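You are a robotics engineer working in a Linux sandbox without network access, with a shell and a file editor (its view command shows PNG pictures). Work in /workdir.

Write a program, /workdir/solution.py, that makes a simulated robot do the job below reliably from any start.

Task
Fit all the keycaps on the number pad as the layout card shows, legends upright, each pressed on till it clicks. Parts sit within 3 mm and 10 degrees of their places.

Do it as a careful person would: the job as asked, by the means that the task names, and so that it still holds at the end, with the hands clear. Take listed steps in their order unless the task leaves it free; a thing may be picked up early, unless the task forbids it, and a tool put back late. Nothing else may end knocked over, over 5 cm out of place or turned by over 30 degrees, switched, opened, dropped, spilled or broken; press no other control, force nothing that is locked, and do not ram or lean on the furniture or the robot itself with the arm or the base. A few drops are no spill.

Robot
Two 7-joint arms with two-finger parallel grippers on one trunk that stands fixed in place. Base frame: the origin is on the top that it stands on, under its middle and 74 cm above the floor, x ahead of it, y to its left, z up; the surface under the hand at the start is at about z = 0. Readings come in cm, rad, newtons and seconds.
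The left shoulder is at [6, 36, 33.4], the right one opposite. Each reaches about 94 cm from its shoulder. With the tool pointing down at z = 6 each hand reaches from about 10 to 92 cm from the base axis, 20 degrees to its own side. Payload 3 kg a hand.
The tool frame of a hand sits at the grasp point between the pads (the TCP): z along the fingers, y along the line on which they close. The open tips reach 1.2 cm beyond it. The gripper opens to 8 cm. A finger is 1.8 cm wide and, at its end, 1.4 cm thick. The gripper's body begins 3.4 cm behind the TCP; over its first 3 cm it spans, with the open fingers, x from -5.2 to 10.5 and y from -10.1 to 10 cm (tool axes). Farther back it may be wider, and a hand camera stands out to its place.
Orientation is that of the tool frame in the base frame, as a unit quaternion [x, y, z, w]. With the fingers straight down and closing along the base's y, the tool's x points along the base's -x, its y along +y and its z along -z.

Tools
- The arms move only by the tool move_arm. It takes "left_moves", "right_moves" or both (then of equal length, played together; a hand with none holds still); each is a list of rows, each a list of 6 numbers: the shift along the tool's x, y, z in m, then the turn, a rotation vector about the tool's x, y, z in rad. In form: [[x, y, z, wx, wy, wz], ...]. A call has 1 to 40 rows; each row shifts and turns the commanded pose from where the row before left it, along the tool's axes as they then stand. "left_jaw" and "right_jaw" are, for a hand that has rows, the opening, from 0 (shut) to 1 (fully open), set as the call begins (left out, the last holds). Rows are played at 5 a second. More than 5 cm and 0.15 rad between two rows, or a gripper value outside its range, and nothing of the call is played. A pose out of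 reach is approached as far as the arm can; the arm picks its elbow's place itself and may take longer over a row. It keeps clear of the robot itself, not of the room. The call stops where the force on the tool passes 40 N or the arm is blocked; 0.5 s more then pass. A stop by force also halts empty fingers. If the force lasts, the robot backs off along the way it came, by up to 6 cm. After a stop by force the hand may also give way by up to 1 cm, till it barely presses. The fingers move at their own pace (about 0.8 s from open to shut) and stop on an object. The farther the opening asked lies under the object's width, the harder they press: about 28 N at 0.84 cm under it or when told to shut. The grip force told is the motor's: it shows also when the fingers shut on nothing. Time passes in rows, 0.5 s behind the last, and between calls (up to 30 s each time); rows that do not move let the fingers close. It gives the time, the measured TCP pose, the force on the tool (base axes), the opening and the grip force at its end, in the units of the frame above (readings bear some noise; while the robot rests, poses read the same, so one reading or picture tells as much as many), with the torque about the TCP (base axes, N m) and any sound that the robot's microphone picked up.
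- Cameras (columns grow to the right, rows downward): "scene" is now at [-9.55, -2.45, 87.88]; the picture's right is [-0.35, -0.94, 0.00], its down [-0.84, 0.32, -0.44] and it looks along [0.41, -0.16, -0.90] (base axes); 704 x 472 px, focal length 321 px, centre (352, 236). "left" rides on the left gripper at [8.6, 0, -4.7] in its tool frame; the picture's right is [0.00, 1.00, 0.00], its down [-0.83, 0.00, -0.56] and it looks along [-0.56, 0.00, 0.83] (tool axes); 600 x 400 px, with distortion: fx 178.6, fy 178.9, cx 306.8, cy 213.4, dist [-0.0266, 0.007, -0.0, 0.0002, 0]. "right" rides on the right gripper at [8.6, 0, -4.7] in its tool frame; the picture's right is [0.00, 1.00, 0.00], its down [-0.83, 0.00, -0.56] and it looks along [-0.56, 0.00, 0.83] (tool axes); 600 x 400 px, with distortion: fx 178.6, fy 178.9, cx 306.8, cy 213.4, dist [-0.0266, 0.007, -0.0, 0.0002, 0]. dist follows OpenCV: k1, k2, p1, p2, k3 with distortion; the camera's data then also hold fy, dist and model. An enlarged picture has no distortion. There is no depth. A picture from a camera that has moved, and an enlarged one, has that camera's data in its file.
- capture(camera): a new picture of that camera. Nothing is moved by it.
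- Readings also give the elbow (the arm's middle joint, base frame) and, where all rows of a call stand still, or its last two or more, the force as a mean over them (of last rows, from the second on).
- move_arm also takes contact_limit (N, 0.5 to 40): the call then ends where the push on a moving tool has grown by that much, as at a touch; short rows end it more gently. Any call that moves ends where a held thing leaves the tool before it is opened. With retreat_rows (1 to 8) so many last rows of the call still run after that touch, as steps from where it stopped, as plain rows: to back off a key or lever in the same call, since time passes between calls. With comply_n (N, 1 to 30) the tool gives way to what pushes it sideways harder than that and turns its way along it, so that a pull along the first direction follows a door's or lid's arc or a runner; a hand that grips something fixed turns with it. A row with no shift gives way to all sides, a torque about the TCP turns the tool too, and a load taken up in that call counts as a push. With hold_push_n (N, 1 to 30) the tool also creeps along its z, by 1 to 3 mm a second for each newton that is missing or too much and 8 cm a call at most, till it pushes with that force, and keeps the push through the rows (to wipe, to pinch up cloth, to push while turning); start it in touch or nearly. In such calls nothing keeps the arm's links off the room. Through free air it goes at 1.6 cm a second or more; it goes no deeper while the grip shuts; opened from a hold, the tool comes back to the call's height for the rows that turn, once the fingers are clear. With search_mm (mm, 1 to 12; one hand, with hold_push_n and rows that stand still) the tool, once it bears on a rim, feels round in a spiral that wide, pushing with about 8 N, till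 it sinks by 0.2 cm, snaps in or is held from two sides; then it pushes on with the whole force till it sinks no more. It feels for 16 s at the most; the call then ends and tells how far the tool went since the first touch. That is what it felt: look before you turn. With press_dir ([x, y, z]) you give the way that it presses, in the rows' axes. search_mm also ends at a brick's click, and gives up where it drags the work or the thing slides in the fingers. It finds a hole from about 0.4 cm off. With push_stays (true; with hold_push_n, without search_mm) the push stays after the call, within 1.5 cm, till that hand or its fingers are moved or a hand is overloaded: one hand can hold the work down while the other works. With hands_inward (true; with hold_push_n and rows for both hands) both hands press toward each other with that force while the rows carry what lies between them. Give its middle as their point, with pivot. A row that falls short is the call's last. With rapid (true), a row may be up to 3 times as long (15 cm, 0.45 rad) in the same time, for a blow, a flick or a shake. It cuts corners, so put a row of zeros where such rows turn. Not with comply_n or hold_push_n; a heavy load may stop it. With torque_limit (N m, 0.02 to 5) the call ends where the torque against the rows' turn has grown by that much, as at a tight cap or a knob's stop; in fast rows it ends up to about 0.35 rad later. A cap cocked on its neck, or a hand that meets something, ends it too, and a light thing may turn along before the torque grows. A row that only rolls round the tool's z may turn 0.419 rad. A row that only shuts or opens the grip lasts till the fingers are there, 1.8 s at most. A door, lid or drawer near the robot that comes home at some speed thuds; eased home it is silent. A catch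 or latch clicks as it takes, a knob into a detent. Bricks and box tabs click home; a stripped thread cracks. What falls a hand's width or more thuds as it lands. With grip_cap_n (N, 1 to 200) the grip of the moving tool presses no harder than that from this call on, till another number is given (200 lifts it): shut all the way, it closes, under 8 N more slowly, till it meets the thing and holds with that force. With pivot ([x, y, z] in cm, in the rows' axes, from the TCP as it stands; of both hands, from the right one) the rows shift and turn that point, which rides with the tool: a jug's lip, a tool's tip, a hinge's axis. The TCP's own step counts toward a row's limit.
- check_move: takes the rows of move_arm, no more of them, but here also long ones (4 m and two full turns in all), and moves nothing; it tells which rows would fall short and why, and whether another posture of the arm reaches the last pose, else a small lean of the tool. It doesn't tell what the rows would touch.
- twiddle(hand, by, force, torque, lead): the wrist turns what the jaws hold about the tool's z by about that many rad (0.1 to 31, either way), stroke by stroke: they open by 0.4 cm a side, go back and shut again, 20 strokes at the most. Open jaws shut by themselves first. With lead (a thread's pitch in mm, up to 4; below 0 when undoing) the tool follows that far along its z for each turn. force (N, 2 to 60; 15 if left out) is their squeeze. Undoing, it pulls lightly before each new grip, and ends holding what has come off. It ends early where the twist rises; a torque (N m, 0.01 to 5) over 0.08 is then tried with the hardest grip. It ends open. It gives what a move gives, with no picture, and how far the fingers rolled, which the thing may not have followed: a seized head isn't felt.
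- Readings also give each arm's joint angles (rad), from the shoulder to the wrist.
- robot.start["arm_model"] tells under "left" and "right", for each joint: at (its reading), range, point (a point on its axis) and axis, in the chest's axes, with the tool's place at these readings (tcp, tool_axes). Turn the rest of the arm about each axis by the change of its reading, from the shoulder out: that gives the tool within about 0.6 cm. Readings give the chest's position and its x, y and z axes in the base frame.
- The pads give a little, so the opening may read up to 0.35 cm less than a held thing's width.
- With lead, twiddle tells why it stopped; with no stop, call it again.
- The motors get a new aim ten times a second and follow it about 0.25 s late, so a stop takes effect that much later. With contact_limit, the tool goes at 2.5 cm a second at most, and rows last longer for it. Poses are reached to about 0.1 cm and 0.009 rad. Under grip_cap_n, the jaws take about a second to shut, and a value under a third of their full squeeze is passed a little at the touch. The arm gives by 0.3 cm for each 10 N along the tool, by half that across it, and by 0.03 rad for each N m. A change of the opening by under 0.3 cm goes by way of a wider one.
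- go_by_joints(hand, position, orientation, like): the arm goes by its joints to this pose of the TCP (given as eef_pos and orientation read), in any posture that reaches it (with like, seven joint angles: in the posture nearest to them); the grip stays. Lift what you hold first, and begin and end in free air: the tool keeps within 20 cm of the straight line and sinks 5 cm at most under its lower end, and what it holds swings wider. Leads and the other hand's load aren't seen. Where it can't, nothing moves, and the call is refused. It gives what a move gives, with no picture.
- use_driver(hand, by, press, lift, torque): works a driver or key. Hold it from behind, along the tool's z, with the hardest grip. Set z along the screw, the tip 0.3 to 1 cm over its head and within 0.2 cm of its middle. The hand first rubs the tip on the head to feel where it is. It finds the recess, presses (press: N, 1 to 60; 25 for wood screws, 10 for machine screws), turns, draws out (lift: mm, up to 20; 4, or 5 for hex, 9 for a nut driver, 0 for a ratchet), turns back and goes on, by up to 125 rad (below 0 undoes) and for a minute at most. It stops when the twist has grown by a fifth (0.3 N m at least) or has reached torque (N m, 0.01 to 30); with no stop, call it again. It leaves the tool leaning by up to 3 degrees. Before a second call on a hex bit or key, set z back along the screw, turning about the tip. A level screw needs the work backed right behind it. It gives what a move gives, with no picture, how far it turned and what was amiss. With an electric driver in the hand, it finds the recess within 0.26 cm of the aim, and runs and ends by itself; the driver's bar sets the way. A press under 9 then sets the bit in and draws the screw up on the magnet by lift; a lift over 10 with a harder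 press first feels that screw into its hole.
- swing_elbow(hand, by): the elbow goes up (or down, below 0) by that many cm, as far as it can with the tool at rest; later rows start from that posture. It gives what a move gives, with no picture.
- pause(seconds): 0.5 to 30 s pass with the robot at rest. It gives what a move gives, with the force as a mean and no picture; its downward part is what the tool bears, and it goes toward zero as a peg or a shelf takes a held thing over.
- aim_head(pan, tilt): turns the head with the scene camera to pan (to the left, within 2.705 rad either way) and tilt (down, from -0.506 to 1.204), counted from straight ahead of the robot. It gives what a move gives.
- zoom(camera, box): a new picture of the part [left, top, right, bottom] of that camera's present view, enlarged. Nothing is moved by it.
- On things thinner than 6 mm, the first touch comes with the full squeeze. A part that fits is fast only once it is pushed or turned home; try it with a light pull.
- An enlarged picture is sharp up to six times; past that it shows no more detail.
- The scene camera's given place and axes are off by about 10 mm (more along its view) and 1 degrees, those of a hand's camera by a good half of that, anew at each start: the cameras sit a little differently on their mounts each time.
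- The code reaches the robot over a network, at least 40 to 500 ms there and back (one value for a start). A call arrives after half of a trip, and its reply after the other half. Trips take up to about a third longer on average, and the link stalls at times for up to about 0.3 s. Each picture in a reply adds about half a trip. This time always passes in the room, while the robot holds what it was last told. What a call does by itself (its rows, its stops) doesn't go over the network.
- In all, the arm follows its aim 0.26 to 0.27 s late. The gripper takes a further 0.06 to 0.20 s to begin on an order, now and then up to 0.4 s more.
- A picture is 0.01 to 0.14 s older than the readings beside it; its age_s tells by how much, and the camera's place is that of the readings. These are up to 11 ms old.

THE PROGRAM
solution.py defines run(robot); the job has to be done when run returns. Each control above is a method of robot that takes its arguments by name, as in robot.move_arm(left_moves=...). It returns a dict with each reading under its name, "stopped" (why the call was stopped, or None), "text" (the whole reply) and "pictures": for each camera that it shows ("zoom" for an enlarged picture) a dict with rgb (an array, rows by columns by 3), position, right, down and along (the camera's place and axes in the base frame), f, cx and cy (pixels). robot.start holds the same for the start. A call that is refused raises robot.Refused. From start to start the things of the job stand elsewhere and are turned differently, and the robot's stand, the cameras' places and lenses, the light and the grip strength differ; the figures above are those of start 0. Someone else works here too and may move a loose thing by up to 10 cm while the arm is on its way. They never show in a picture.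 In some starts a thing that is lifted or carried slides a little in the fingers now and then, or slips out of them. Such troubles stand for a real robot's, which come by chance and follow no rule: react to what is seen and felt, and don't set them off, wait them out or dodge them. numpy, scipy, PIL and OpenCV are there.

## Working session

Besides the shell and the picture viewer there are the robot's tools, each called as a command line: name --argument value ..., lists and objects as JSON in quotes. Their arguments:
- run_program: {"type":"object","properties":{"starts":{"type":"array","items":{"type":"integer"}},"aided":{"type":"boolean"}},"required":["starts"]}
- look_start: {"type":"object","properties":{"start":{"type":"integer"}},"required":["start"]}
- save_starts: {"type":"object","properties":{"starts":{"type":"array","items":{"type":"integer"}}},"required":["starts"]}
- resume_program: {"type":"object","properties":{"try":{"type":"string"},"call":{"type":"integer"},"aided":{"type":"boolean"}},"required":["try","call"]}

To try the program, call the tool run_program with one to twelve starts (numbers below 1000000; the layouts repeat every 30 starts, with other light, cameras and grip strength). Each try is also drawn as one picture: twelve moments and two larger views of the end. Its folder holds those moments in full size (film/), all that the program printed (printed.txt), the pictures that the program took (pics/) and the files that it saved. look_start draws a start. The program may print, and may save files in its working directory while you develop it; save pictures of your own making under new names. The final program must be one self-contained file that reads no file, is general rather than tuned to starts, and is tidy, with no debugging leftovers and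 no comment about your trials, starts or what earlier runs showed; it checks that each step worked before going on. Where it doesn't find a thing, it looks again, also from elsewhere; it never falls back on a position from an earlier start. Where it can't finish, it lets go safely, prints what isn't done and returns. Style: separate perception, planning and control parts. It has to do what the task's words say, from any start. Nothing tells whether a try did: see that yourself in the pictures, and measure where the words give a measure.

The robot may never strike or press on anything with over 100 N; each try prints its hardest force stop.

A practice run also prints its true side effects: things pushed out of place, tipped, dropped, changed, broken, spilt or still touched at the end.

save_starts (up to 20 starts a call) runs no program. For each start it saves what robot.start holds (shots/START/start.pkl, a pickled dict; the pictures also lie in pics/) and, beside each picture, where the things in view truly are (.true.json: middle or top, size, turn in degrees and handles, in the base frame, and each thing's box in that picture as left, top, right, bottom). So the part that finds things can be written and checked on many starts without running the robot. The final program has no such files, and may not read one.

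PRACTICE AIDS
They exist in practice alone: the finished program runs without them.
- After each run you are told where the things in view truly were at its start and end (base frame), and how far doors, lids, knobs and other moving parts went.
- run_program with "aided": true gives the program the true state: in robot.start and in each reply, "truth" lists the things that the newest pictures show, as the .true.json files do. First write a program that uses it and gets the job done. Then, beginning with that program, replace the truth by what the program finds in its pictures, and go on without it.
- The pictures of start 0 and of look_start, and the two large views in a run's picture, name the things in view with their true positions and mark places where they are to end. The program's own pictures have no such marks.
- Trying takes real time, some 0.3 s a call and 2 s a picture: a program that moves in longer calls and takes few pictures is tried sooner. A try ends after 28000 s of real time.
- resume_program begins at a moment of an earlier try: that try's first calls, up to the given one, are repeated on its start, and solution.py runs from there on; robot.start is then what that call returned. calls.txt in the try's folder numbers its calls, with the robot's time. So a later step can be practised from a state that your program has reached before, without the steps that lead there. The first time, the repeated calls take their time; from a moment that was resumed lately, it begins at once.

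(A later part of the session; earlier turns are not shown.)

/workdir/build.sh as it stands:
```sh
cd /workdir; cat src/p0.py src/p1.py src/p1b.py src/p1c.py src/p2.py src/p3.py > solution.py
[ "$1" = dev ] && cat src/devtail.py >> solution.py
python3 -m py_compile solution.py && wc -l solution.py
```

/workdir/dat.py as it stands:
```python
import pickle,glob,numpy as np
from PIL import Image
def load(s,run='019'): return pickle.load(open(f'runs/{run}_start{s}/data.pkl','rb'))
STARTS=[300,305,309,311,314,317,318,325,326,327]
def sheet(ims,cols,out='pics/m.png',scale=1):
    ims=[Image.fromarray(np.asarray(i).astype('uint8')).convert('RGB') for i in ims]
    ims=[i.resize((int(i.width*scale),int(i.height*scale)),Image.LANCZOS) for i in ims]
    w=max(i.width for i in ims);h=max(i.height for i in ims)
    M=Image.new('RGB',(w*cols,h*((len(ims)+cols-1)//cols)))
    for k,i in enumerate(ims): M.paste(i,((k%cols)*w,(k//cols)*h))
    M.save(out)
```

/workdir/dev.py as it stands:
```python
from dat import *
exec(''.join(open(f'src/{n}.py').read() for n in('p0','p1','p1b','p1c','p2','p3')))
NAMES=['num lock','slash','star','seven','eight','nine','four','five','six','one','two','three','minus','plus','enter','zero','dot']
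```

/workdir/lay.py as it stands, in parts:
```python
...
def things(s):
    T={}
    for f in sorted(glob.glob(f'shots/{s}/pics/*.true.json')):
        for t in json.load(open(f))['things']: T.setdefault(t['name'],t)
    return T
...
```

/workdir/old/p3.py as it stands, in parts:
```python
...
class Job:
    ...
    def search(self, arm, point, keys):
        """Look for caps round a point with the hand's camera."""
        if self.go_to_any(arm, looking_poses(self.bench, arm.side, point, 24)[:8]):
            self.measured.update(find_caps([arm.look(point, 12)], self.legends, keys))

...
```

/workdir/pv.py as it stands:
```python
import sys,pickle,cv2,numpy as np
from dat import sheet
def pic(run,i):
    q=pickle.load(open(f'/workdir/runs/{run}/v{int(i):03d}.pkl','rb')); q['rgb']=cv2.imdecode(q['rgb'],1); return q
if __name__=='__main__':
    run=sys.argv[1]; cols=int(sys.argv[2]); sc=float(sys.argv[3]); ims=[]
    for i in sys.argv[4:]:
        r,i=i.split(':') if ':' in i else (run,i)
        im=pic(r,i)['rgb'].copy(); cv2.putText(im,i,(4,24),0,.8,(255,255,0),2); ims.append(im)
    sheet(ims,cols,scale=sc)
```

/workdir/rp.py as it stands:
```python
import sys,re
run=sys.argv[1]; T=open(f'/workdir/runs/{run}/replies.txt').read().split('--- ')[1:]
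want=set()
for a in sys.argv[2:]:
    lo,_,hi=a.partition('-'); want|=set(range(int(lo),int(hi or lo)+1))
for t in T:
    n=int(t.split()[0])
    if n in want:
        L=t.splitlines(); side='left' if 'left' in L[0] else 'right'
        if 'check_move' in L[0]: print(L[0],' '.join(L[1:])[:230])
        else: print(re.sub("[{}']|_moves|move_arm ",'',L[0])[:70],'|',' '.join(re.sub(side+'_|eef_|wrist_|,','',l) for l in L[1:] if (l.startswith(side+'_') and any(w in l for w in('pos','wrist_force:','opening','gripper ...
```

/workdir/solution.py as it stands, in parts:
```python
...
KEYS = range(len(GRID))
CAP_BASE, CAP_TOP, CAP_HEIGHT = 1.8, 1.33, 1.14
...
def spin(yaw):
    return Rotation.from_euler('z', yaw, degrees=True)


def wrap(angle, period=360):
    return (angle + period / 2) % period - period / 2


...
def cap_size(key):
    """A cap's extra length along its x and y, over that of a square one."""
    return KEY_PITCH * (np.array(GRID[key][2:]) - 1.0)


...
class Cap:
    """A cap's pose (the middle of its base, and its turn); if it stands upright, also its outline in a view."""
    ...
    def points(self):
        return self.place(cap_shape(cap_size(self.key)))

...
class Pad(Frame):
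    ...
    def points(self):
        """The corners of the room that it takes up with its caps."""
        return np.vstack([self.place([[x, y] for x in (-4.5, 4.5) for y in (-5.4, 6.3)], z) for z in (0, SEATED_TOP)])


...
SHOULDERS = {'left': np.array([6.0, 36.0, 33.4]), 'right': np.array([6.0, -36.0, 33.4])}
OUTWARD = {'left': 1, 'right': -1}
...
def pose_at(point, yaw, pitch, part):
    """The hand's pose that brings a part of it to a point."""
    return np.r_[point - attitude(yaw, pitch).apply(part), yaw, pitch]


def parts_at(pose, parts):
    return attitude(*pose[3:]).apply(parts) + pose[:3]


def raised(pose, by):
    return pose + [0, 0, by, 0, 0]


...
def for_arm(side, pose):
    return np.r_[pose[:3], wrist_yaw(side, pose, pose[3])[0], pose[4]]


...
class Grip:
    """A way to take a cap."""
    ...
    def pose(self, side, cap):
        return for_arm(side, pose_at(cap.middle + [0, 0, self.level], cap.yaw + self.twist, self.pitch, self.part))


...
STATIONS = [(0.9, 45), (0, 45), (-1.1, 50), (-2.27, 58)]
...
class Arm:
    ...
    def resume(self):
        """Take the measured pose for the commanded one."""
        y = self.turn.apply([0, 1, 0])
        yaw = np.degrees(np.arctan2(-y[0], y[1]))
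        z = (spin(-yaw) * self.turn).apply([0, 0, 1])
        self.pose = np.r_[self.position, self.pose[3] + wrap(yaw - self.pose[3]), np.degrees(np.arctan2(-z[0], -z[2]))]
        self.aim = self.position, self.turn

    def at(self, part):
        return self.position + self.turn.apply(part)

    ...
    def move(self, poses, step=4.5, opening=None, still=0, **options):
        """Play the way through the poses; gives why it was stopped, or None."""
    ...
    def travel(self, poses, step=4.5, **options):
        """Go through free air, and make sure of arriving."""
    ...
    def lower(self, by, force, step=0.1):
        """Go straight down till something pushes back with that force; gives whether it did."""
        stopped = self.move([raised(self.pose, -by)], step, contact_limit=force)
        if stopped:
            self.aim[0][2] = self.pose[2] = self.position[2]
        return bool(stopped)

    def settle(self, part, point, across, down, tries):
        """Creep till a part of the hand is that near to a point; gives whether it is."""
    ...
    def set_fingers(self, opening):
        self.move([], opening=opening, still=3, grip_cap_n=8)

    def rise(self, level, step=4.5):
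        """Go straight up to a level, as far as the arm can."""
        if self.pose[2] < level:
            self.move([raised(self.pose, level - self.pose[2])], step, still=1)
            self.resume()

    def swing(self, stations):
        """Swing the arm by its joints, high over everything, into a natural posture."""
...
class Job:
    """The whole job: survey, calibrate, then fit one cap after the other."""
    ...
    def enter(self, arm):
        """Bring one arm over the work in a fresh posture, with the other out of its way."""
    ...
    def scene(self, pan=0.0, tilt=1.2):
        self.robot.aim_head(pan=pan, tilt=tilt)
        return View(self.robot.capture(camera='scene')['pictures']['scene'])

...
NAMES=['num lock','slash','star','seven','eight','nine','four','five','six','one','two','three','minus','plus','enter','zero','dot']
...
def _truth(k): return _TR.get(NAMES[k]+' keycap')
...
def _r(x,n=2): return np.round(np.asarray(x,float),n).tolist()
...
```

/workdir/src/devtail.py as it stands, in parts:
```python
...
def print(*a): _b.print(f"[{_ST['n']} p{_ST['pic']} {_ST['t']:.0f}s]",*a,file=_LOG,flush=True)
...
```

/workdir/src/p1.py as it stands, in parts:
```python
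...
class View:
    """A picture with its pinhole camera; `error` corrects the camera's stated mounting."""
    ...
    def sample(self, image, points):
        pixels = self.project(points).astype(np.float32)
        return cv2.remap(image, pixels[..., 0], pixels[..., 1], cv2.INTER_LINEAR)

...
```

View /workdir/start0/pics/000_scene.png

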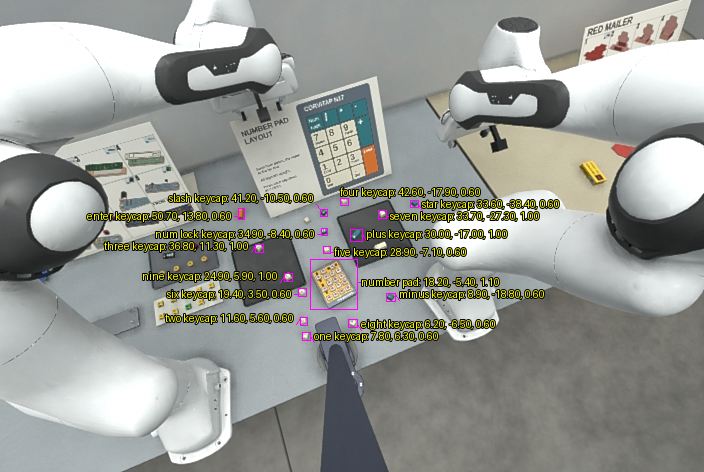

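```bash
cd /workdir; cat > v16.py <<'E'
import lay,numpy as np
for s in range(30):
    T=lay.things(s); out=[]
    for k,v in T.items():
        if 'keycap' in k:
            p=np.array(v['centre'][:2])
            for nm,b in (('L',[6,36]),('R',[6,-36]),('M',[0,0])):
                d=np.linalg.norm(p-b)
                if d<(16.5 if nm!='M' else 10): out.append(f"{k[:-7]}@{nm}{d:.1f}/{np.degrees(np.arctan2(*(p-b)[::-1])):.0f}y{(v['yaw']%90):.0f}")
    print(s,' '.join(out))
T=lay.things(17)
for k,v in T.items():
    if 'keycap' not in k and 'mp switch' not in k: print(k,v.get('centre'),v.get('size'),v.get('yaw'))
print([ (v['centre'],v['size']) for k,v in T.items() if 'mp switch' in k][:3])
E
python3 v16.py
```

```text
0 eight@M9.0/-46y41
1 
2 
3 star@R12.4/24y33
4 star@M9.8/-28y40 minus@R14.0/50y14 three@L14.5/-73y35
5 six@L12.4/-54y54
6 
7 six@L16.0/-6y43
8 
9 star@R12.1/60y33 three@L11.4/-101y9
10 
11 
12 enter@L15.6/-61y86
13 num lock@L12.8/-65y36
14 slash@L11.5/-11y72 eight@L14.1/-97y78
15 
16 five@L15.6/-86y3
17 num lock@L11.8/-1y34
18 
19 six@L14.2/-74y6
20 nine@L12.9/-45y74 six@L14.7/-12y15
21 plus@R12.3/64y71
22 
23 slash@L15.9/-58y45
24 enter@L11.3/-74y88
25 plus@R13.9/87y18
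26 five@L15.5/-42y4 six@L14.8/7y58
27 four@R11.2/81y86 enter@M9.3/51y36
28 nine@L15.6/-31y65
29 
number pad [27.8, 3.5, 1.1] [9.0, 11.7, 2.2] -90.0
layout card [56.3, 5.9, 13.3] [42.0, 19.3, 26.5] -92.0
[]
```

```bash
cd /workdir; for s in 9 14 17; do echo == $s; grep -A3 -E "fetch .* (three \[[2-5]\.|slash \[1[67]\.[0-9], 3|num lock \[1[78]\.[0-9], 3)" runs/026_start$s/log.txt | sed 's/np.float64//g' | cut -c1-150 | grep -v "^--" | head -24; done
```

```text
== 9
[1411 p225 2280s] fetch left three [3.7, 24.9, 0.8] 100 tilt 0 (180, 55, (1.8), (-0.02))
[1414 p226 2289s]   sight [3.75, 24.89, 0.0] 99.4 ('err', [-0.05, 0.09, -0.03], (0.4), 'tilt', 0)
[1414 p226 2289s] !! setback: there is no room for the fingers
[1415 p226 2291s]   enter left
[1479 p232 2412s] fetch right three [3.8, 24.9, 0.6] 99 tilt 0 (120, 55, (2.38), (0.18))
[1481 p232 2412s]   refused
[1481 p232 2412s] fetch right three [3.8, 24.9, 0.6] 99 tilt 0 (135, 55, (2.45), (0.18))
[1481 p232 2412s]   refused
[1481 p232 2412s]   enter left
[1489 p232 2439s] fetch left three [3.8, 24.9, 0.6] 99 tilt 0 (195, 55, (2.15), (0.18))
[1494 p232 2439s]   refused
[1494 p232 2439s] fetch left three [3.8, 24.9, 0.6] 99 tilt 0 (150, 55, (2.38), (0.18))
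[1494 p232 2439s]   refused
[1494 p232 2439s] fetch left three [3.8, 24.9, 0.6] 99 tilt 0 (120, 55, (2.38), (0.18))
[1494 p232 2439s]   refused
[1494 p232 2439s] fetch left three [3.8, 24.9, 0.6] 99 tilt 0 (135, 55, (2.45), (0.18))
[1494 p232 2439s]   refused
[1512 p245 2453s] survey Pad(x=(26.799999999999994), y=(4.0000000000006395), yaw=-87) 2 trays 2 tents [[[48.4, -14.7], [48.7, 26.9]], [[52.8, 35.3], [
[1512 p245 2453s]   enter left
[1973 p325 3200s] fetch right three [3.7, 24.9, 0.8] 100 tilt 0 (120, 55, (2.38), (-0.02))
[1973 p325 3200s]   refused
[1973 p325 3200s]   enter left
[1981 p325 3222s] fetch left three [3.7, 24.9, 0.8] 100 tilt 0 (180, 55, (1.8), (-0.02))
[1984 p325 3222s]   refused
== 14
[829 p108 1160s] fetch left slash [17.5, 33.7, 0.8] -18 tilt 0 (345, 55, (2.15), (0.38))
[833 p109 1166s]   sight [17.22, 33.95, 0.0] -17.6 ('err', [-0.08, 0.05, -0.03], (0.4), 'tilt', 0)
[833 p109 1166s] !! setback: there is no room for the fingers
[834 p109 1168s]   enter left
[836 p109 1172s] fetch left slash [17.2, 33.9, 0.6] -18 tilt 0 (45, 55, (2.45), (0.18))
[841 p109 1172s]   refused
[841 p109 1172s]   enter right
[848 p109 1190s] fetch right slash [17.2, 33.9, 0.6] -18 tilt 0 (345, 55, (2.15), (0.58))
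[853 p109 1190s]   refused
[871 p122 1203s] survey Pad(x=(28.199999999999992), y=(7.000000000000682), yaw=-90) 2 trays 2 tents [[[47.5, -11.5], [55.6, 28.5]], [[55.6, 38.9], [54
[871 p122 1203s]   enter left
[878 p123 1219s] fetch left slash [17.4, 33.8, 0.8] -18 tilt 0 (345, 55, (2.15), (0.38))
[883 p123 1219s]   refused
[883 p123 1219s] fetch left slash [17.4, 33.8, 0.8] -18 tilt 0 (0, 52, (1.8), (0.49))
[887 p124 1226s]   sight [17.2, 33.9, 0.0] -17.7 ('err', [-0.1, -0.0, -0.03], (0.3), 'tilt', 0)
[887 p124 1226s] !! setback: there is no room for the fingers
[888 p124 1228s]   enter left
[890 p124 1232s] fetch left slash [17.2, 33.9, 0.6] -18 tilt 0 (45, 55, (2.45), (0.18))
[895 p124 1232s]   refused
[913 p137 1245s] survey Pad(x=(28.199999999999992), y=(7.000000000000682), yaw=-90) 2 trays 2 tents [[[47.1, -11.8], [55.2, 27.8]], [[55.6, 38.9], [54
[913 p137 1245s]   enter left
[966 p143 1339s] fetch left slash [17.4, 33.8, 0.8] -17 tilt 0 (345, 55, (2.15), (0.38))
[971 p144 1346s]   sight [17.19, 33.95, 0.0] -17.7 ('err', [-0.11, 0.05, -0.03], (0.3), 'tilt', 0)
[971 p144 1346s] !! setback: there is no room for the fingers
== 17
[1650 p236 2671s] fetch left num lock [17.7, 35.8, 0.8] 34 tilt 0 (0, 55, (1.8), (-0.02))
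[1653 p237 2682s]   sight [17.75, 35.72, 0.0] 34.5 ('err', [-0.05, -0.08, -0.03], (0.5), 'tilt', 0)
[1653 p237 2682s] !! setback: there is no room for the fingers
[1654 p237 2684s]   enter left
[1656 p237 2689s] fetch left num lock [17.7, 35.7, 0.6] 35 tilt 0 (345, 55, (2.15), (0.18))
[1659 p238 2699s]   sight [17.74, 35.73, 0.0] 34.3 ('err', [-0.06, -0.07, -0.03], (0.3), 'tilt', 0)
[1661 p238 2702s]     lower 5 True pinch 1.69 F [-0.3, -0.3, 1.5] 
[1661 p238 2702s] !! setback: a finger met something
[1668 p239 2714s] fetch left num lock [17.8, 35.7, 0.8] 34 tilt 0 (330, 55, (2.38), (-0.02))
[1671 p240 2721s]   sight [17.73, 35.73, 0.0] 34.3 ('err', [-0.07, -0.07, -0.03], (0.3), 'tilt', 0)
[1671 p240 2721s] !! setback: there is no room for the fingers
[1672 p240 2723s]   enter left
[1674 p240 2728s] fetch left num lock [17.7, 35.7, 0.6] 34 tilt 0 (0, 52, (1.8), (-0.1))
[1679 p240 2728s]   refused
[1679 p240 2728s] fetch left num lock [17.7, 35.7, 0.6] 34 tilt 0 (15, 55, (2.15), (0.18))
[1683 p240 2728s]   refused
[1683 p240 2728s] fetch left num lock [17.7, 35.7, 0.6] 34 tilt 0 (345, 52, (2.15), (-0.1))
[1687 p241 2742s]   sight [17.73, 35.73, 0.0] 34.3 ('err', [-0.07, -0.07, -0.03], (0.3), 'tilt', 0)
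[1692 p241 2749s]     lower 5 True pinch 1.38 F [0.3, 0.2, 0.0] 
[1692 p241 2749s] !! setback: a finger met something
[1698 p242 2759s] fetch left num lock [17.8, 35.7, 0.8] 34 tilt 0 (300, 55, (2.38), (0.23))
[1703 p242 2759s]   refused
[1703 p242 2759s] fetch left num lock [17.8, 35.7, 0.8] 34 tilt 0 (315, 55, (2.45), (-0.02))
[1706 p243 2768s]   sight [17.7, 35.75, 0.0] 34.2 ('err', [-0.1, -0.05, -0.03], (0.2), 'tilt', 0)
```

```bash
cd /workdir; python3 pv.py 026_start17 2 0.75 237 238 026_start9:226 026_start14:109; ls runs/026_start17/ | grep -v pkl; ls runs/026_start17/film | head -20; python3 - <<'E'
import json,glob
for f in glob.glob('shots/17/pics/*.true.json'):
    print(f,[t['name'] for t in json.load(open(f))['things'] if 'keycap' not in t['name']])
E
```

```text
calls.txt
film
film.png
log.txt
pics
printed.txt
replies.txt
solution.py
00_0s.png
01_86s.png
02_231s.png
03_548s.png
04_834s.png
05_1268s.png
06_2050s.png
07_2520s.png
08_3075s.png
09_3780s.png
10_4447s.png
11_5169s.png
shots/17/pics/000_scene.true.json ['number pad', 'layout card']
shots/17/pics/000_right.true.json ['number pad', 'layout card']
shots/17/pics/000_left.true.json ['number pad', 'layout card']
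```

View /workdir/pics/m.png

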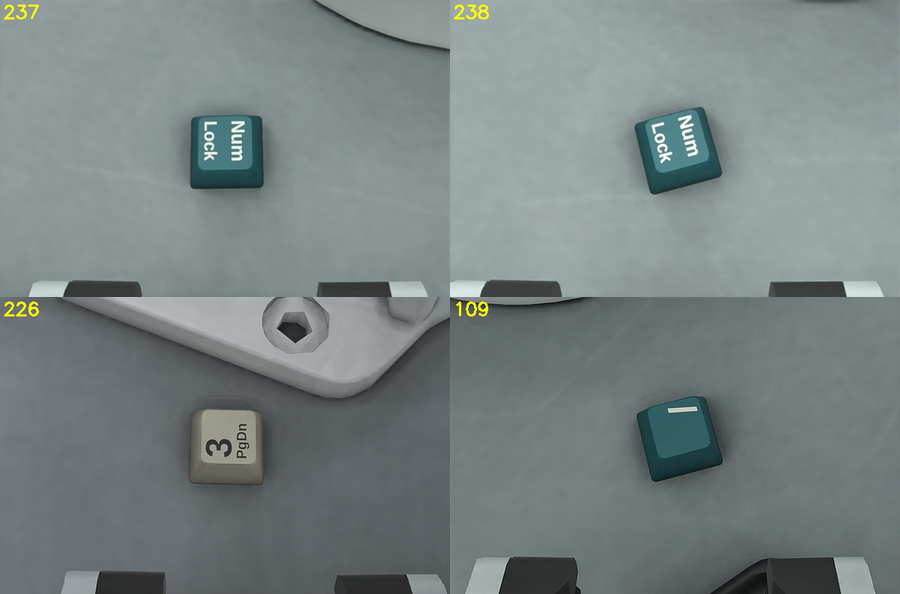

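```bash
cd /workdir; cat dat.py; cat > v17.py <<'E'
from dev import *
from pv import pic
import glob
ims=[]
for s in (0,1,5,9,14,17):
    run=f'026_start{s}'
    vs=[View(pic(run,i)) for i in range(1,20)]
    wide=[i for i,v in enumerate(vs) if v.f<400]
    xs,ys=np.arange(60,-10,-0.15),np.arange(70,-5,-0.15)
    g=np.dstack([*np.meshgrid(xs,ys,indexing='ij'),np.zeros((len(xs),len(ys)))])
    im=vs[wide[-1]].sample(vs[wide[-1]].rgb,g).copy()
    for x in range(0,60,10): cv2.line(im,(0,int((60-x)/.15)),(10,int((60-x)/.15)),(255,255,0)); cv2.putText(im,str(x),(12,int((60-x)/.15)),0,.4,(255,255,0))
    for y in range(0,70,10): cv2.putText(im,'|'+str(y),(int((70-y)/.15),12),0,.4,(255,255,0))
    ims.append(im)
sheet(ims,3,scale=0.9)
E
python3 v17.py
```

```text
import pickle,glob,numpy as np
from PIL import Image
def load(s,run='019'): return pickle.load(open(f'runs/{run}_start{s}/data.pkl','rb'))
STARTS=[300,305,309,311,314,317,318,325,326,327]
def sheet(ims,cols,out='pics/m.png',scale=1):
    ims=[Image.fromarray(np.asarray(i).astype('uint8')).convert('RGB') for i in ims]
    ims=[i.resize((int(i.width*scale),int(i.height*scale)),Image.LANCZOS) for i in ims]
    w=max(i.width for i in ims);h=max(i.height for i in ims)
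    M=Image.new('RGB',(w*cols,h*((len(ims)+cols-1)//cols)))
    for k,i in enumerate(ims): M.paste(i,((k%cols)*w,(k//cols)*h))
    M.save(out)
```

View /workdir/pics/m.png

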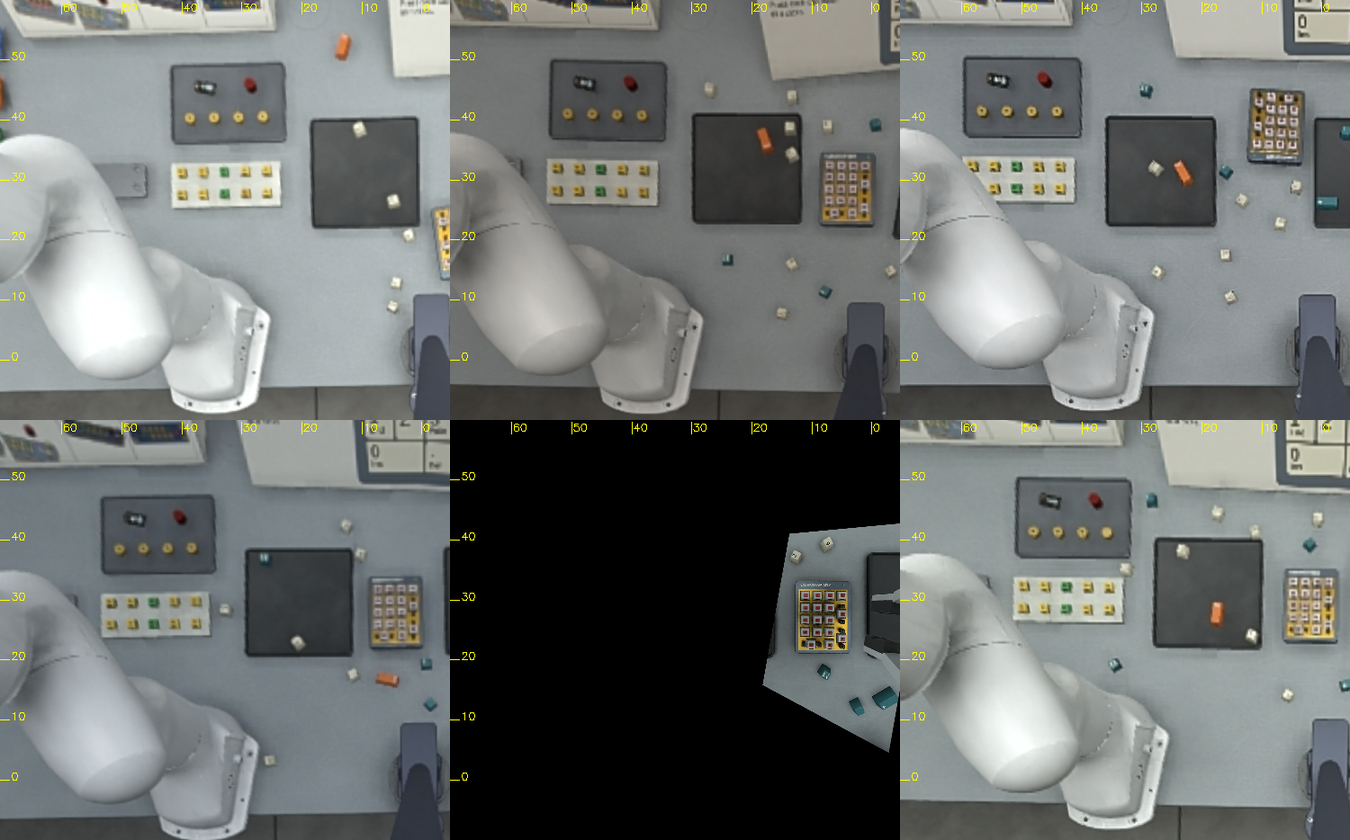

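```bash
cd /workdir; cat src/x2.py; python3 rp.py 026_start14 837-841 | cut -c1-330; grep -A3 "^--- 841 " runs/026_start14/replies.txt | cut -c1-600
```

```text
import re
def _run(robot):
    job=Job(robot); L,R=job.arms['left'],job.arms['right']
    for a in (L,R): a.rise()
    for a in sorted((L,R),key=lambda a:-a.position[1]*OUTWARD[a.side]): job.park(a)
    def sw(arm,ang,r,like):
        b=ang*OUTWARD[arm.side]; pose=np.r_[SHOULDERS[arm.side]+spin(b).apply([r,0,0])[:2],40,b,0]
        rep=robot.go_by_joints(hand=arm.side,position=pose[:3].tolist(),orientation=attitude(*pose[3:]).as_quat().tolist(),like=[-np.radians(ang)]+like)
    sw(L,130,58,[.06,0,1.8,0,1.26,0])
    wide=job.scene()
    R.swing(0); R.swing(0.9)
    R.travel([np.array([28,10,20,120,0.]),np.array([26,14,14,-55,45.])])
    tip=np.array([0,0,1.2]); P=np.r_[SHOULDERS['left']+spin(-60).apply([13,0,0])[:2],0]
    for yaw,pitch in ((-55,50),(-55,56),(-55,62),(-55,68),(-55,75)):
        try: R.travel([pose_at(P+[0,0,5],yaw,pitch,tip)],opening=2.2)
        except Setback as e: print(pitch,e); continue
        s=R.move([raised(R.pose,-5.2)],0.14,contact_limit=3)
        print(pitch,'tips centre z',R.at(tip).round(2),'low corner',min(R.at([x,0,1.2])[2] for x in(-.9,.9)).round(2),R.force,s and s[:40])
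        if pitch in(56,): job.scene_zoom(zoom_box(wide,np.array([16,20,5.]),14))
        R.move([raised(R.pose,4)],1)
837 check_move {'left_moves': 5} left hand would fall short: row 4, 5 (row 4: the arm would meet the robot's body; short by 0.5 cm and 0.0 rad; no clear posture reaches the last pose from here; it does with the tool turned by [0.017, 0.419, -0.297] rad about the 
838 check_move {'left_moves': 7} left hand would fall short: row 7 (row 7: the arm would meet the robot's body; short by 3.8 cm and 0.0 rad; no clear posture reaches the last pose from here; it does with the tool turned by [0.017, 0.419, -0.297] rad about the bas
839 check_move {'left_moves': 7} left hand would fall short: row 7 (row 7: the arm would meet the robot's body; short by 4.0 cm and 0.0 rad; no clear posture reaches the last pose from here; it does with the tool turned by [0.017, 0.419, -0.297] rad about the bas
840 check_move {'left_moves': 10} left hand would fall short: row 10 (row 10: the arm would meet the robot's body; short by 4.1 cm and 0.0 rad; no clear posture reaches the last pose from here; it does with the tool turned by [0.017, 0.419, -0.297] rad about the b
841 check_move {'left_moves': 6} left hand would fall short: row 6 (row 6: the arm would meet the robot's body; short by 4.0 cm and 0.0 rad; no clear posture reaches the last pose from here; it does with the tool turned by [0.017, 0.419, -0.297] rad about the bas
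--- 841 check_move {'left_moves': 6}
left hand would fall short: row 6 (row 6: the arm would meet the robot's body; short by 4.0 cm and 0.0 rad; no clear posture reaches the last pose from here; it does with the tool turned by [0.017, 0.419, -0.297] rad about the base axes)
--- 842 go_by_joints {'hand': 'left', 'position': [33.9724485721799, 0.7502890667632443, 40.0], 'orientation': [0.43496553411123023, 0.9004471023526769, 0.0, 0.0], 'like': [0.9, -0.1, 0, 2.0, 0, 1.2, 0]}
t: 1175.9
```

```bash
cd /workdir; cat > src/x3.py <<'E'
import re
def _run(robot):
    job=Job(robot); L,R=job.arms
    for arm in job.arms: arm.rise(38)
    for arm in sorted(job.arms, key=lambda arm: -arm.position[1] * OUTWARD[arm.side]):
        arm.swing(STATIONS[1:]); arm.parked=True
    out=[]
    for arm in (L,R):
        job.enter(arm)
        for b in (-5,-55,-100):
            u=spin(b).apply([1,0,0]); B=np.r_[SHOULDERS['left'][:2],1.14]
            for pitch in (35,45,55,62,-28):
                line=[]
                for th in (-45,-30,-15,0,15,30,45):
                    yaw=b+th+(180 if pitch<0 else 0); part=[-.9*np.sign(pitch),0,1.2]
                    ds=np.arange(19,7.9,-0.4)
                    ps=[for_arm(arm.side,pose_at(B+d*u,yaw,pitch,part)) for d in ds]
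                    for p in ps: p[3]=ps[0][3]
                    pre=[raised(for_arm(arm.side,pose_at(B+26*u,yaw,pitch,part)),10)]; pre[0][3]=ps[0][3]
                    rows=[r for r,_,_ in arm.rows(pre+ps,25,50)]; n0=len(rows)-len(ps)
                    try: t=robot.check_move(**{arm.side+'_moves':rows})['text']
                    except robot.Refused as e: t='row 0 refused'
                    m=re.search(r'row (\d+)',t) if 'short' in t or 'refused' in t else None
                    k=int(m.group(1))-1-n0 if m else len(ps)
                    why='' if 'body' in t or not m else '?'
                    line.append((f'{ds[k-1]:.1f}' if k>0 else 'x')+why)
                    out.append((arm.side,b,pitch,th,k,ps[k-1] if k>0 else None,t))
                print(arm.side,b,pitch,' '.join(line))
    _pickle.dump(out,open('guard.pkl','wb'))
E
sh build.sh dev; cat src/x3.py >> solution.py
```

```text
1697 solution.py
```

run_program --starts '[17]'

```text
start 17: the program ran to its end; ended at 94 s after 229 calls; force stops 0; side effects: none; picture: runs/027_start17/film.png
truly, at the start (base frame, cm): number pad middle [27.8, 3.5, 1.1], turned -90.0 degrees; num lock keycap middle [17.8, 35.8, 0.6], turned 34.0 degrees; slash keycap middle [45.0, 30.2, 0.6], turned -85.0 degrees; star keycap middle [18.9, -24.5, 0.6], turned 11.0 degrees; minus keycap middle [38.2, 3.9, 0.6], turned -136.0 degrees; seven keycap middle [33.4, -17.5, 1.0], turned -173.0 degrees; nine keycap middle [42.9, 19.1, 0.6], turned 159.0 degrees; plus keycap middle [15.4, -3.4, 0.6], turned 14.0 degrees; six keycap middle [13.3, 7.1, 0.6], turned 58.0 degrees; one keycap middle [40.0, 13.0, 0.6], turned -169.0 degrees; two keycap middle [42.3, 2.7, 0.6], turned -13.0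 degrees; three keycap middle [36.5, 24.7, 1.0], turned 77.0 degrees; enter keycap middle [26.3, 18.9, 1.0], turned -96.0 degrees; zero keycap middle [23.3, -12.6, 1.0], turned -86.0 degrees; dot keycap middle [33.5, 34.1, 0.6], turned -9.0 degrees; layout card middle [56.3, 5.9, 13.3], turned -92.0 degrees
truly, at the end (base frame, cm): number pad middle [27.8, 3.5, 1.1], turned -90.0 degrees; num lock keycap middle [17.8, 35.8, 0.6], turned 34.0 degrees; slash keycap middle [45.0, 30.2, 0.6], turned -85.0 degrees; star keycap middle [18.9, -24.5, 0.6], turned 11.0 degrees; minus keycap middle [38.2, 3.9, 0.6], turned -136.0 degrees; seven keycap middle [33.4, -17.5, 1.0], turned -173.0 degrees; nine keycap middle [42.9, 19.1, 0.6], turned 159.0 degrees; plus keycap middle [15.4, -3.4, 0.6], turned 14.0 degrees; four keycap middle [31.8, -25.0, 0.6], turned 43.0 degrees; five keycap middle [22.9, 13.1, 1.0], turned -114.0 degrees; six keycap middle [13.3, 7.1, 0.6], turned 58.0 degrees; one keycap middle [40.0, 13.0, 0.6], turned -169.0 degrees; two keycap middle [42.3, 2.7, 0.6], turned -13.0 degrees; three keycap middle [36.5, 24.7, 1.0], turned 77.0 degrees; enter keycap middle [26.3, 18.9, 1.0], turned -96.0 degrees; zero keycap middle [23.3, -12.6, 1.0], turned -86.0 degrees
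0 events; [229 p0 71s] right -100 -28 x x x x x x? x
[229 p0 71s] real 349
```

```bash
cd /workdir; cut -d']' -f2 runs/027_start17/log.txt; python3 - <<'E'
import pickle
o=pickle.load(open('runs/027_start17/guard.pkl','rb'))
for r in o[3:4]+o[14:15]+o[-1:]: print(r[:5],r[6][:400])
E
```

```text
   enter left
 left -5 35 14.2 15.0 15.4 15.0 15.4 15.0 14.2
 left -5 45 13.8 13.4 13.4 13.0 13.4 13.4 13.4
 left -5 55 13.8 12.2 11.4 11.0 11.4 11.4 13.0
 left -5 62 13.4 12.2 10.6 9.8 10.2 11.4 13.0
 left -5 -28 15.0? 17.4 17.4? 16.2? 15.4? 14.6? 14.6?
 left -55 35 14.6 15.4 15.8 15.4 15.8 15.4 14.6
 left -55 45 13.8 13.8 13.8 13.4 13.8 13.8 13.8
 left -55 55 13.8 12.2 11.8 11.4 11.8 12.2 13.8
 left -55 62 13.8 12.2 11.0 10.2 10.6 12.2 13.8
 left -55 -28 15.0? 17.8 17.4? 16.2? 15.4? 15.0? 15.0?
 left -100 35 x x x x x x x
 left -100 45 x x x x x x x
 left -100 55 x x x x x x x
 left -100 62 x x x x x x x
 left -100 -28 x x x x x x x
   enter right
 right -5 35 14.2 15.0 15.4 15.4 x? x? x?
 right -5 45 14.2 13.4 13.4 13.4 x? x? x?
 right -5 55 13.8 12.6 11.4 x? x? x? x?
 right -5 62 13.8 12.6 11.0 x? x? x? x?
 right -5 -28 14.6 13.4 13.4 13.0 13.4 x? x?
 right -55 35 14.6 15.4 15.8 15.4 15.8 15.4 14.2
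 right -55 45 13.8 13.8 13.8 13.4 13.8 13.8 14.2
 right -55 55 x? 12.2 11.8 11.4 11.8 12.6 14.2
 right -55 62 x? x? 10.6 9.8 11.0 12.2 13.8
 right -55 -28 14.2 13.4? 13.4 13.0 13.4 13.8 14.6
 right -100 35 x x x x x x x
 right -100 45 x x x x x x x
 right -100 55 x x x x x x x
 right -100 62 x x x x x x x
 right -100 -28 x x x x x x? x
 real 349
('left', -5, 35, 0, 11) left hand would fall short: row 14, 15, 16, 17, 18, 19, 20, 21, 22, 23, 24, 25, 26, 27, 28, 29, 30 (row 14: the arm would meet the robot's body; short by 0.7 cm and 0.0 rad; no clear posture reaches the last pose from here)
('left', -5, 55, -45, 14) left hand would fall short: row 17, 18, 19, 20, 21, 22, 23, 24, 25, 26, 27, 28, 29, 30 (row 17: the arm would meet the robot's body; short by 0.4 cm and 0.0 rad; no clear posture reaches the last pose from here)
('right', -100, -28, 45, -1) right hand would fall short: row 2, 3, 4, 5, 6, 7, 8, 9, 10, 11, 12, 13, 14, 15, 16, 17, 18, 19, 20, 21, 22, 23, 24, 25, 26, 27, 28, 29, 30 (row 2: the arm would meet the robot's body; short by 7.6 cm and 0.244 rad; no clear posture reaches the last pose from here)
```

```bash
cd /workdir; cat > src/x4.py <<'E'
def _run(robot):
    job=Job(robot); L,R=job.arms
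    for arm in job.arms: arm.rise(38)
    for arm in sorted(job.arms, key=lambda arm: -arm.position[1] * OUTWARD[arm.side]):
        arm.swing(STATIONS[1:]); arm.parked=True
    job.scene()
    def true(k):
        t=_truth(k); return Cap(k,np.array(t['centre'])-[0,0,.6],spin(t['yaw'])),t.get('tilt')
    def upd(arm): robot.capture(camera=arm.side)
    ks=[k for k in KEYS if _truth(k)]
    P={k:true(k)[0].position for k in ks}
    def lonely(k): return min(np.linalg.norm(P[k]-P[j]) for j in ks if j!=k)
    arm=R; job.enter(arm)
    sq=min([k for k in ks if not cap_size(k).any() and P[k][2]<.2 and lonely(k)>4],key=lambda k:np.linalg.norm(P[k]-[20,-8,0]))
    lg=min([k for k in ks if cap_size(k).any()],key=lambda k:np.linalg.norm(P[k]-[28,-5,0]))
    print(NAMES[sq],P[sq],NAMES[lg],P[lg])
    def trial(k,pitch,px,level,askew=0,lengthwise=False,cap_n=8):
        cap,tilt=true(k)
        if tilt and tilt>10: print('tilted',tilt); return
        tw=[t for t in(0,90,180,270) if not cap_size(k).any() or (cap_size(k)[0 if t%180 else 1]>0)==lengthwise]
        tw=min(tw,key=lambda t:abs(wrap(cap.yaw+t+askew-60)))+askew
        w=np.ptp(cap.points@spin(cap.yaw+tw).apply([0,1,0]))
        g=Grip(tw,pitch,w,np.array([px,0,1.2]),level,3); take=g.pose(arm.side,cap); pt=parts_at(take,g.part)
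        try:
            arm.travel([raised(take,5)],opening=g.opening); arm.travel([raised(take,1.5)],1.0); arm.settle(g.part,pt+[0,0,1.5],.1,.3,3)
            arm.lower(arm.at(g.part)[2]-pt[2],5,.2); arm.settle(g.part,pt,.15,.05,4)
            s=arm.move([],opening=0,still=3,grip_cap_n=cap_n); o=arm.opening; F=_ST['L'][arm.side+'_wrist_force']; G=_ST['L'][arm.side+'_gripper_force']
            base=arm.pose.copy()
            s2=arm.move([raised(base,.6)],.2,still=1); o2=arm.opening
            s3=arm.move([raised(base,4),raised(base,4)+[0,3,0,0,0],raised(base,4)],1.5,still=2); o3=arm.opening
            upd(arm); c2,t2=true(k)
            print(NAMES[k],'pitch',pitch,'px',px,'lev',level,'askew',askew,'len',lengthwise,'cap',cap_n,'| open',o,o2,o3,'F',F,G,'| moved',_r(c2.position-cap.position-[0,0,4],1),'tilt',t2,[x and x[:30] for x in(s,s2,s3)])
            arm.travel([raised(base,.5)],1.0); arm.lower(.5,3); arm.set_fingers(g.opening); arm.travel([raised(base,5)],1.5)
        except Setback as e:
            arm.set_fingers(g.opening); arm.rise(7)
        upd(arm)
    def drag(k,pitch,off,force,ang):
        cap,tilt=true(k)
        if tilt and tilt>10: print('tilted',tilt); return
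        yaw=60; d=spin(yaw+ang).apply([1,0,0]); part=np.array([-.9,-4.7,1.2])
        pt=cap.position+[0,0,CAP_HEIGHT]+off*d; p=for_arm(arm.side,pose_at(pt,yaw,pitch,part))
        try:
            arm.travel([raised(p,5)],opening=8); arm.travel([raised(p,.6)],1.0); arm.settle(part,pt+[0,0,.6],.1,.2,3)
            arm.lower(.9,2,.08); z=arm.at(part)[2]; F0=_ST['L'][arm.side+'_wrist_force']; a=arm.at(part)
            s=arm.move([arm.pose+np.r_[3*d,0,0]],.25,hold_push_n=force,press_dir=arm.turn.inv().apply([0,0,-1]).round(3).tolist()); F=_ST['L'][arm.side+'_wrist_force']; b=arm.at(part)
            arm.resume(); arm.rise(7,1.0); upd(arm); c2,t2=true(k)
            print('drag',NAMES[k],pitch,off,force,ang,'z',round(z,2),F0,F,'finger',_r(b-a),'cap',_r(c2.position-cap.position),round(wrap(c2.yaw-cap.yaw)),t2,s)
        except Setback as e: arm.rise(7)
    for a in ((0,0,-.2),(15,-.19,-.2),(15,-.7,-.15),(15,-.7,.17),(-14,.7,-.15),(-14,.7,.17),(25,-.7,-.15),(0,0,.17),(15,-.7,-.15,30),(15,-.7,-.15,45),(25,-.7,-.15,15),(0,0,-.2,0,False,5)):
        trial(sq,*a)
    for a in ((15,-.7,-.15,0,True),(15,-.7,.17,0,True),(-14,.7,-.15,0,True),(15,-.7,-.15,0,False),(15,-.7,-.15,15,True),(25,-.7,-.15,15,False),(0,0,-.2,0,True)):
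        trial(lg,*a)
    for a in ((42,0,2,45),(42,0,3,225),(42,.3,2,-45),(42,.3,2,135),(42,.4,3,0),(42,0,1.5,180)):
        drag(sq,*a)
    for a in ((42,0,2,45),(42,.3,2,225)):
        drag(lg,*a)
E
sh build.sh dev; cat src/x4.py >> solution.py
```

```text
1697 solution.py
```

run_program --starts '[5,9]' --aided true

```text
start 5: the program ran to its end; ended at 472 s after 294 calls; force stops 0; side effects: none; picture: runs/028_start5/film.png
truly, at the start (base frame, cm): number pad middle [37.0, 6.6, 1.1], turned 87.0 degrees; num lock keycap middle [43.2, 28.0, 0.6], turned -14.0 degrees; slash keycap middle [29.9, 14.9, 0.6], turned -125.0 degrees; star keycap middle [25.5, -25.7, 0.6], turned -77.0 degrees; minus keycap middle [36.2, -4.8, 1.0], turned -100.0 degrees; seven keycap middle [34.6, -13.4, 1.0], turned -173.0 degrees; eight keycap middle [14.4, -19.6, 0.6], turned 68.0 degrees; nine keycap middle [16.1, 15.0, 0.6], turned -178.0 degrees; plus keycap middle [24.7, -1.7, 1.0], turned -2.0 degrees; four keycap middle [17.2, -15.4, 0.6], turned -32.0 degrees; five keycap middle [25.2, 12.2, 0.6], turned -31.0 degrees; six keycap middle [13.3, 26.0, 0.6], turned -36.0 degrees; one keycap middle [30.2, 26.3, 1.0], turned -126.0 degrees; two keycap middle [21.4, 6.0, 0.6], turned 171.0 degrees; three keycap middle [9.2, 14.2, 0.6], turned 31.0 degrees; enter keycap middle [29.4, 21.8, 1.0], turned -62.0 degrees
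truly, at the end (base frame, cm): number pad middle [37.0, 6.6, 1.1], turned 87.0 degrees; num lock keycap middle [43.2, 28.0, 0.6], turned -14.0 degrees; slash keycap middle [29.9, 14.9, 0.6], turned -125.0 degrees; star keycap middle [25.5, -25.7, 0.6], turned -77.0 degrees; minus keycap middle [36.3, -4.9, 1.0], turned -100.0 degrees; seven keycap middle [34.6, -13.4, 1.0], turned -174.0 degrees; eight keycap middle [14.4, -19.6, 0.6], turned 68.0 degrees; nine keycap middle [16.1, 15.0, 0.6], turned -178.0 degrees; plus keycap middle [25.1, -2.0, 1.0], turned 9.0 degrees; four keycap middle [18.3, -16.0, 0.6], turned 8.0 degrees; six keycap middle [13.3, 26.0, 0.6], turned -36.0 degrees; one keycap middle [30.2, 26.3, 1.0], turned -126.0 degrees; two keycap middle [21.4, 6.0, 0.6], turned 171.0 degrees; three keycap middle [9.2, 14.2, 0.6], turned 31.0 degrees; enter keycap middle [29.4, 21.8, 1.0], turned -62.0 degrees; zero keycap middle [24.6, -8.4, 1.0], turned -87.0 degrees
6 events; [294 p42 471s] drag plus 42 0.3 2 225 z 1.57 [-0.3, 0.4, 0.3] [-0.1, -0.7, -0.7] finger [0.68, -2.85, -0.16] cap [0.1, -0.2, 0.0] 0 0 None
[294 p42 471s] real 529

start 9: the program ran to its end; ended at 508 s after 288 calls; force stops 3, the hardest at 40 N; side effects: none; picture: runs/028_start9/film.png
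truly, at the start (base frame, cm): number pad middle [27.8, 3.5, 1.1], turned -90.0 degrees; num lock keycap middle [37.2, 25.0, 1.0], turned 177.0 degrees; slash keycap middle [19.5, -1.4, 0.6], turned -85.0 degrees; star keycap middle [12.0, -25.5, 0.6], turned 123.0 degrees; minus keycap middle [12.7, -2.0, 0.6], turned -138.0 degrees; seven keycap middle [34.6, -18.4, 1.0], turned -173.0 degrees; eight keycap middle [36.5, -14.1, 1.0], turned -136.0 degrees; nine keycap middle [42.6, 11.5, 0.6], turned 56.0 degrees; plus keycap middle [7.4, -7.3, 0.6], turned -138.0 degrees; four keycap middle [16.2, -11.6, 0.6], turned -63.0 degrees; five keycap middle [37.8, 9.2, 0.6], turned 66.0 degrees; six keycap middle [23.2, 19.8, 1.0], turned 39.0 degrees; one keycap middle [28.9, 31.8, 0.6], turned 166.0 degrees; two keycap middle [44.2, -16.3, 0.6], turned 12.0 degrees; three keycap middle [3.8, 24.8, 0.6], turned 99.0 degrees; enter keycap middle [17.0, 5.1, 0.6], turned 167.0 degrees
truly, at the end (base frame, cm): number pad middle [27.8, 3.5, 1.1], turned -90.0 degrees; num lock keycap middle [37.2, 25.0, 1.0], turned 177.0 degrees; slash keycap middle [19.5, -1.4, 0.6], turned -85.0 degrees; star keycap middle [12.0, -25.5, 0.6], turned 123.0 degrees; minus keycap middle [12.7, -2.0, 0.6], turned -138.0 degrees; seven keycap middle [34.6, -18.4, 1.0], turned -173.0 degrees; eight keycap middle [36.5, -14.1, 1.0], turned -136.0 degrees; nine keycap middle [42.6, 11.5, 0.6], turned 56.0 degrees; plus keycap middle [6.9, -8.7, 0.6], turned -137.0 degrees; four keycap middle [16.9, -12.1, 0.6], turned -29.0 degrees; five keycap middle [37.8, 9.2, 0.6], turned 66.0 degrees; one keycap middle [28.9, 31.8, 0.6], turned 166.0 degrees; two keycap middle [44.2, -16.3, 0.6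], turned 12.0 degrees; three keycap middle [3.8, 24.8, 0.6], turned 99.0 degrees; enter keycap middle [17.0, 4.7, 0.6], turned 176.0 degrees; zero keycap middle [24.5, -13.4, 1.0], turned -87.0 degrees
12 events; [288 p45 507s] drag enter 42 0.3 2 225 z 1.17 [0.0, 0.8, 0.3] [-0.7, -0.3, 3.2] finger [0.77, -2.86, -0.03] cap [0.4, -1.7, 0.0] 0 0 None
[288 p45 507s] real 554
```

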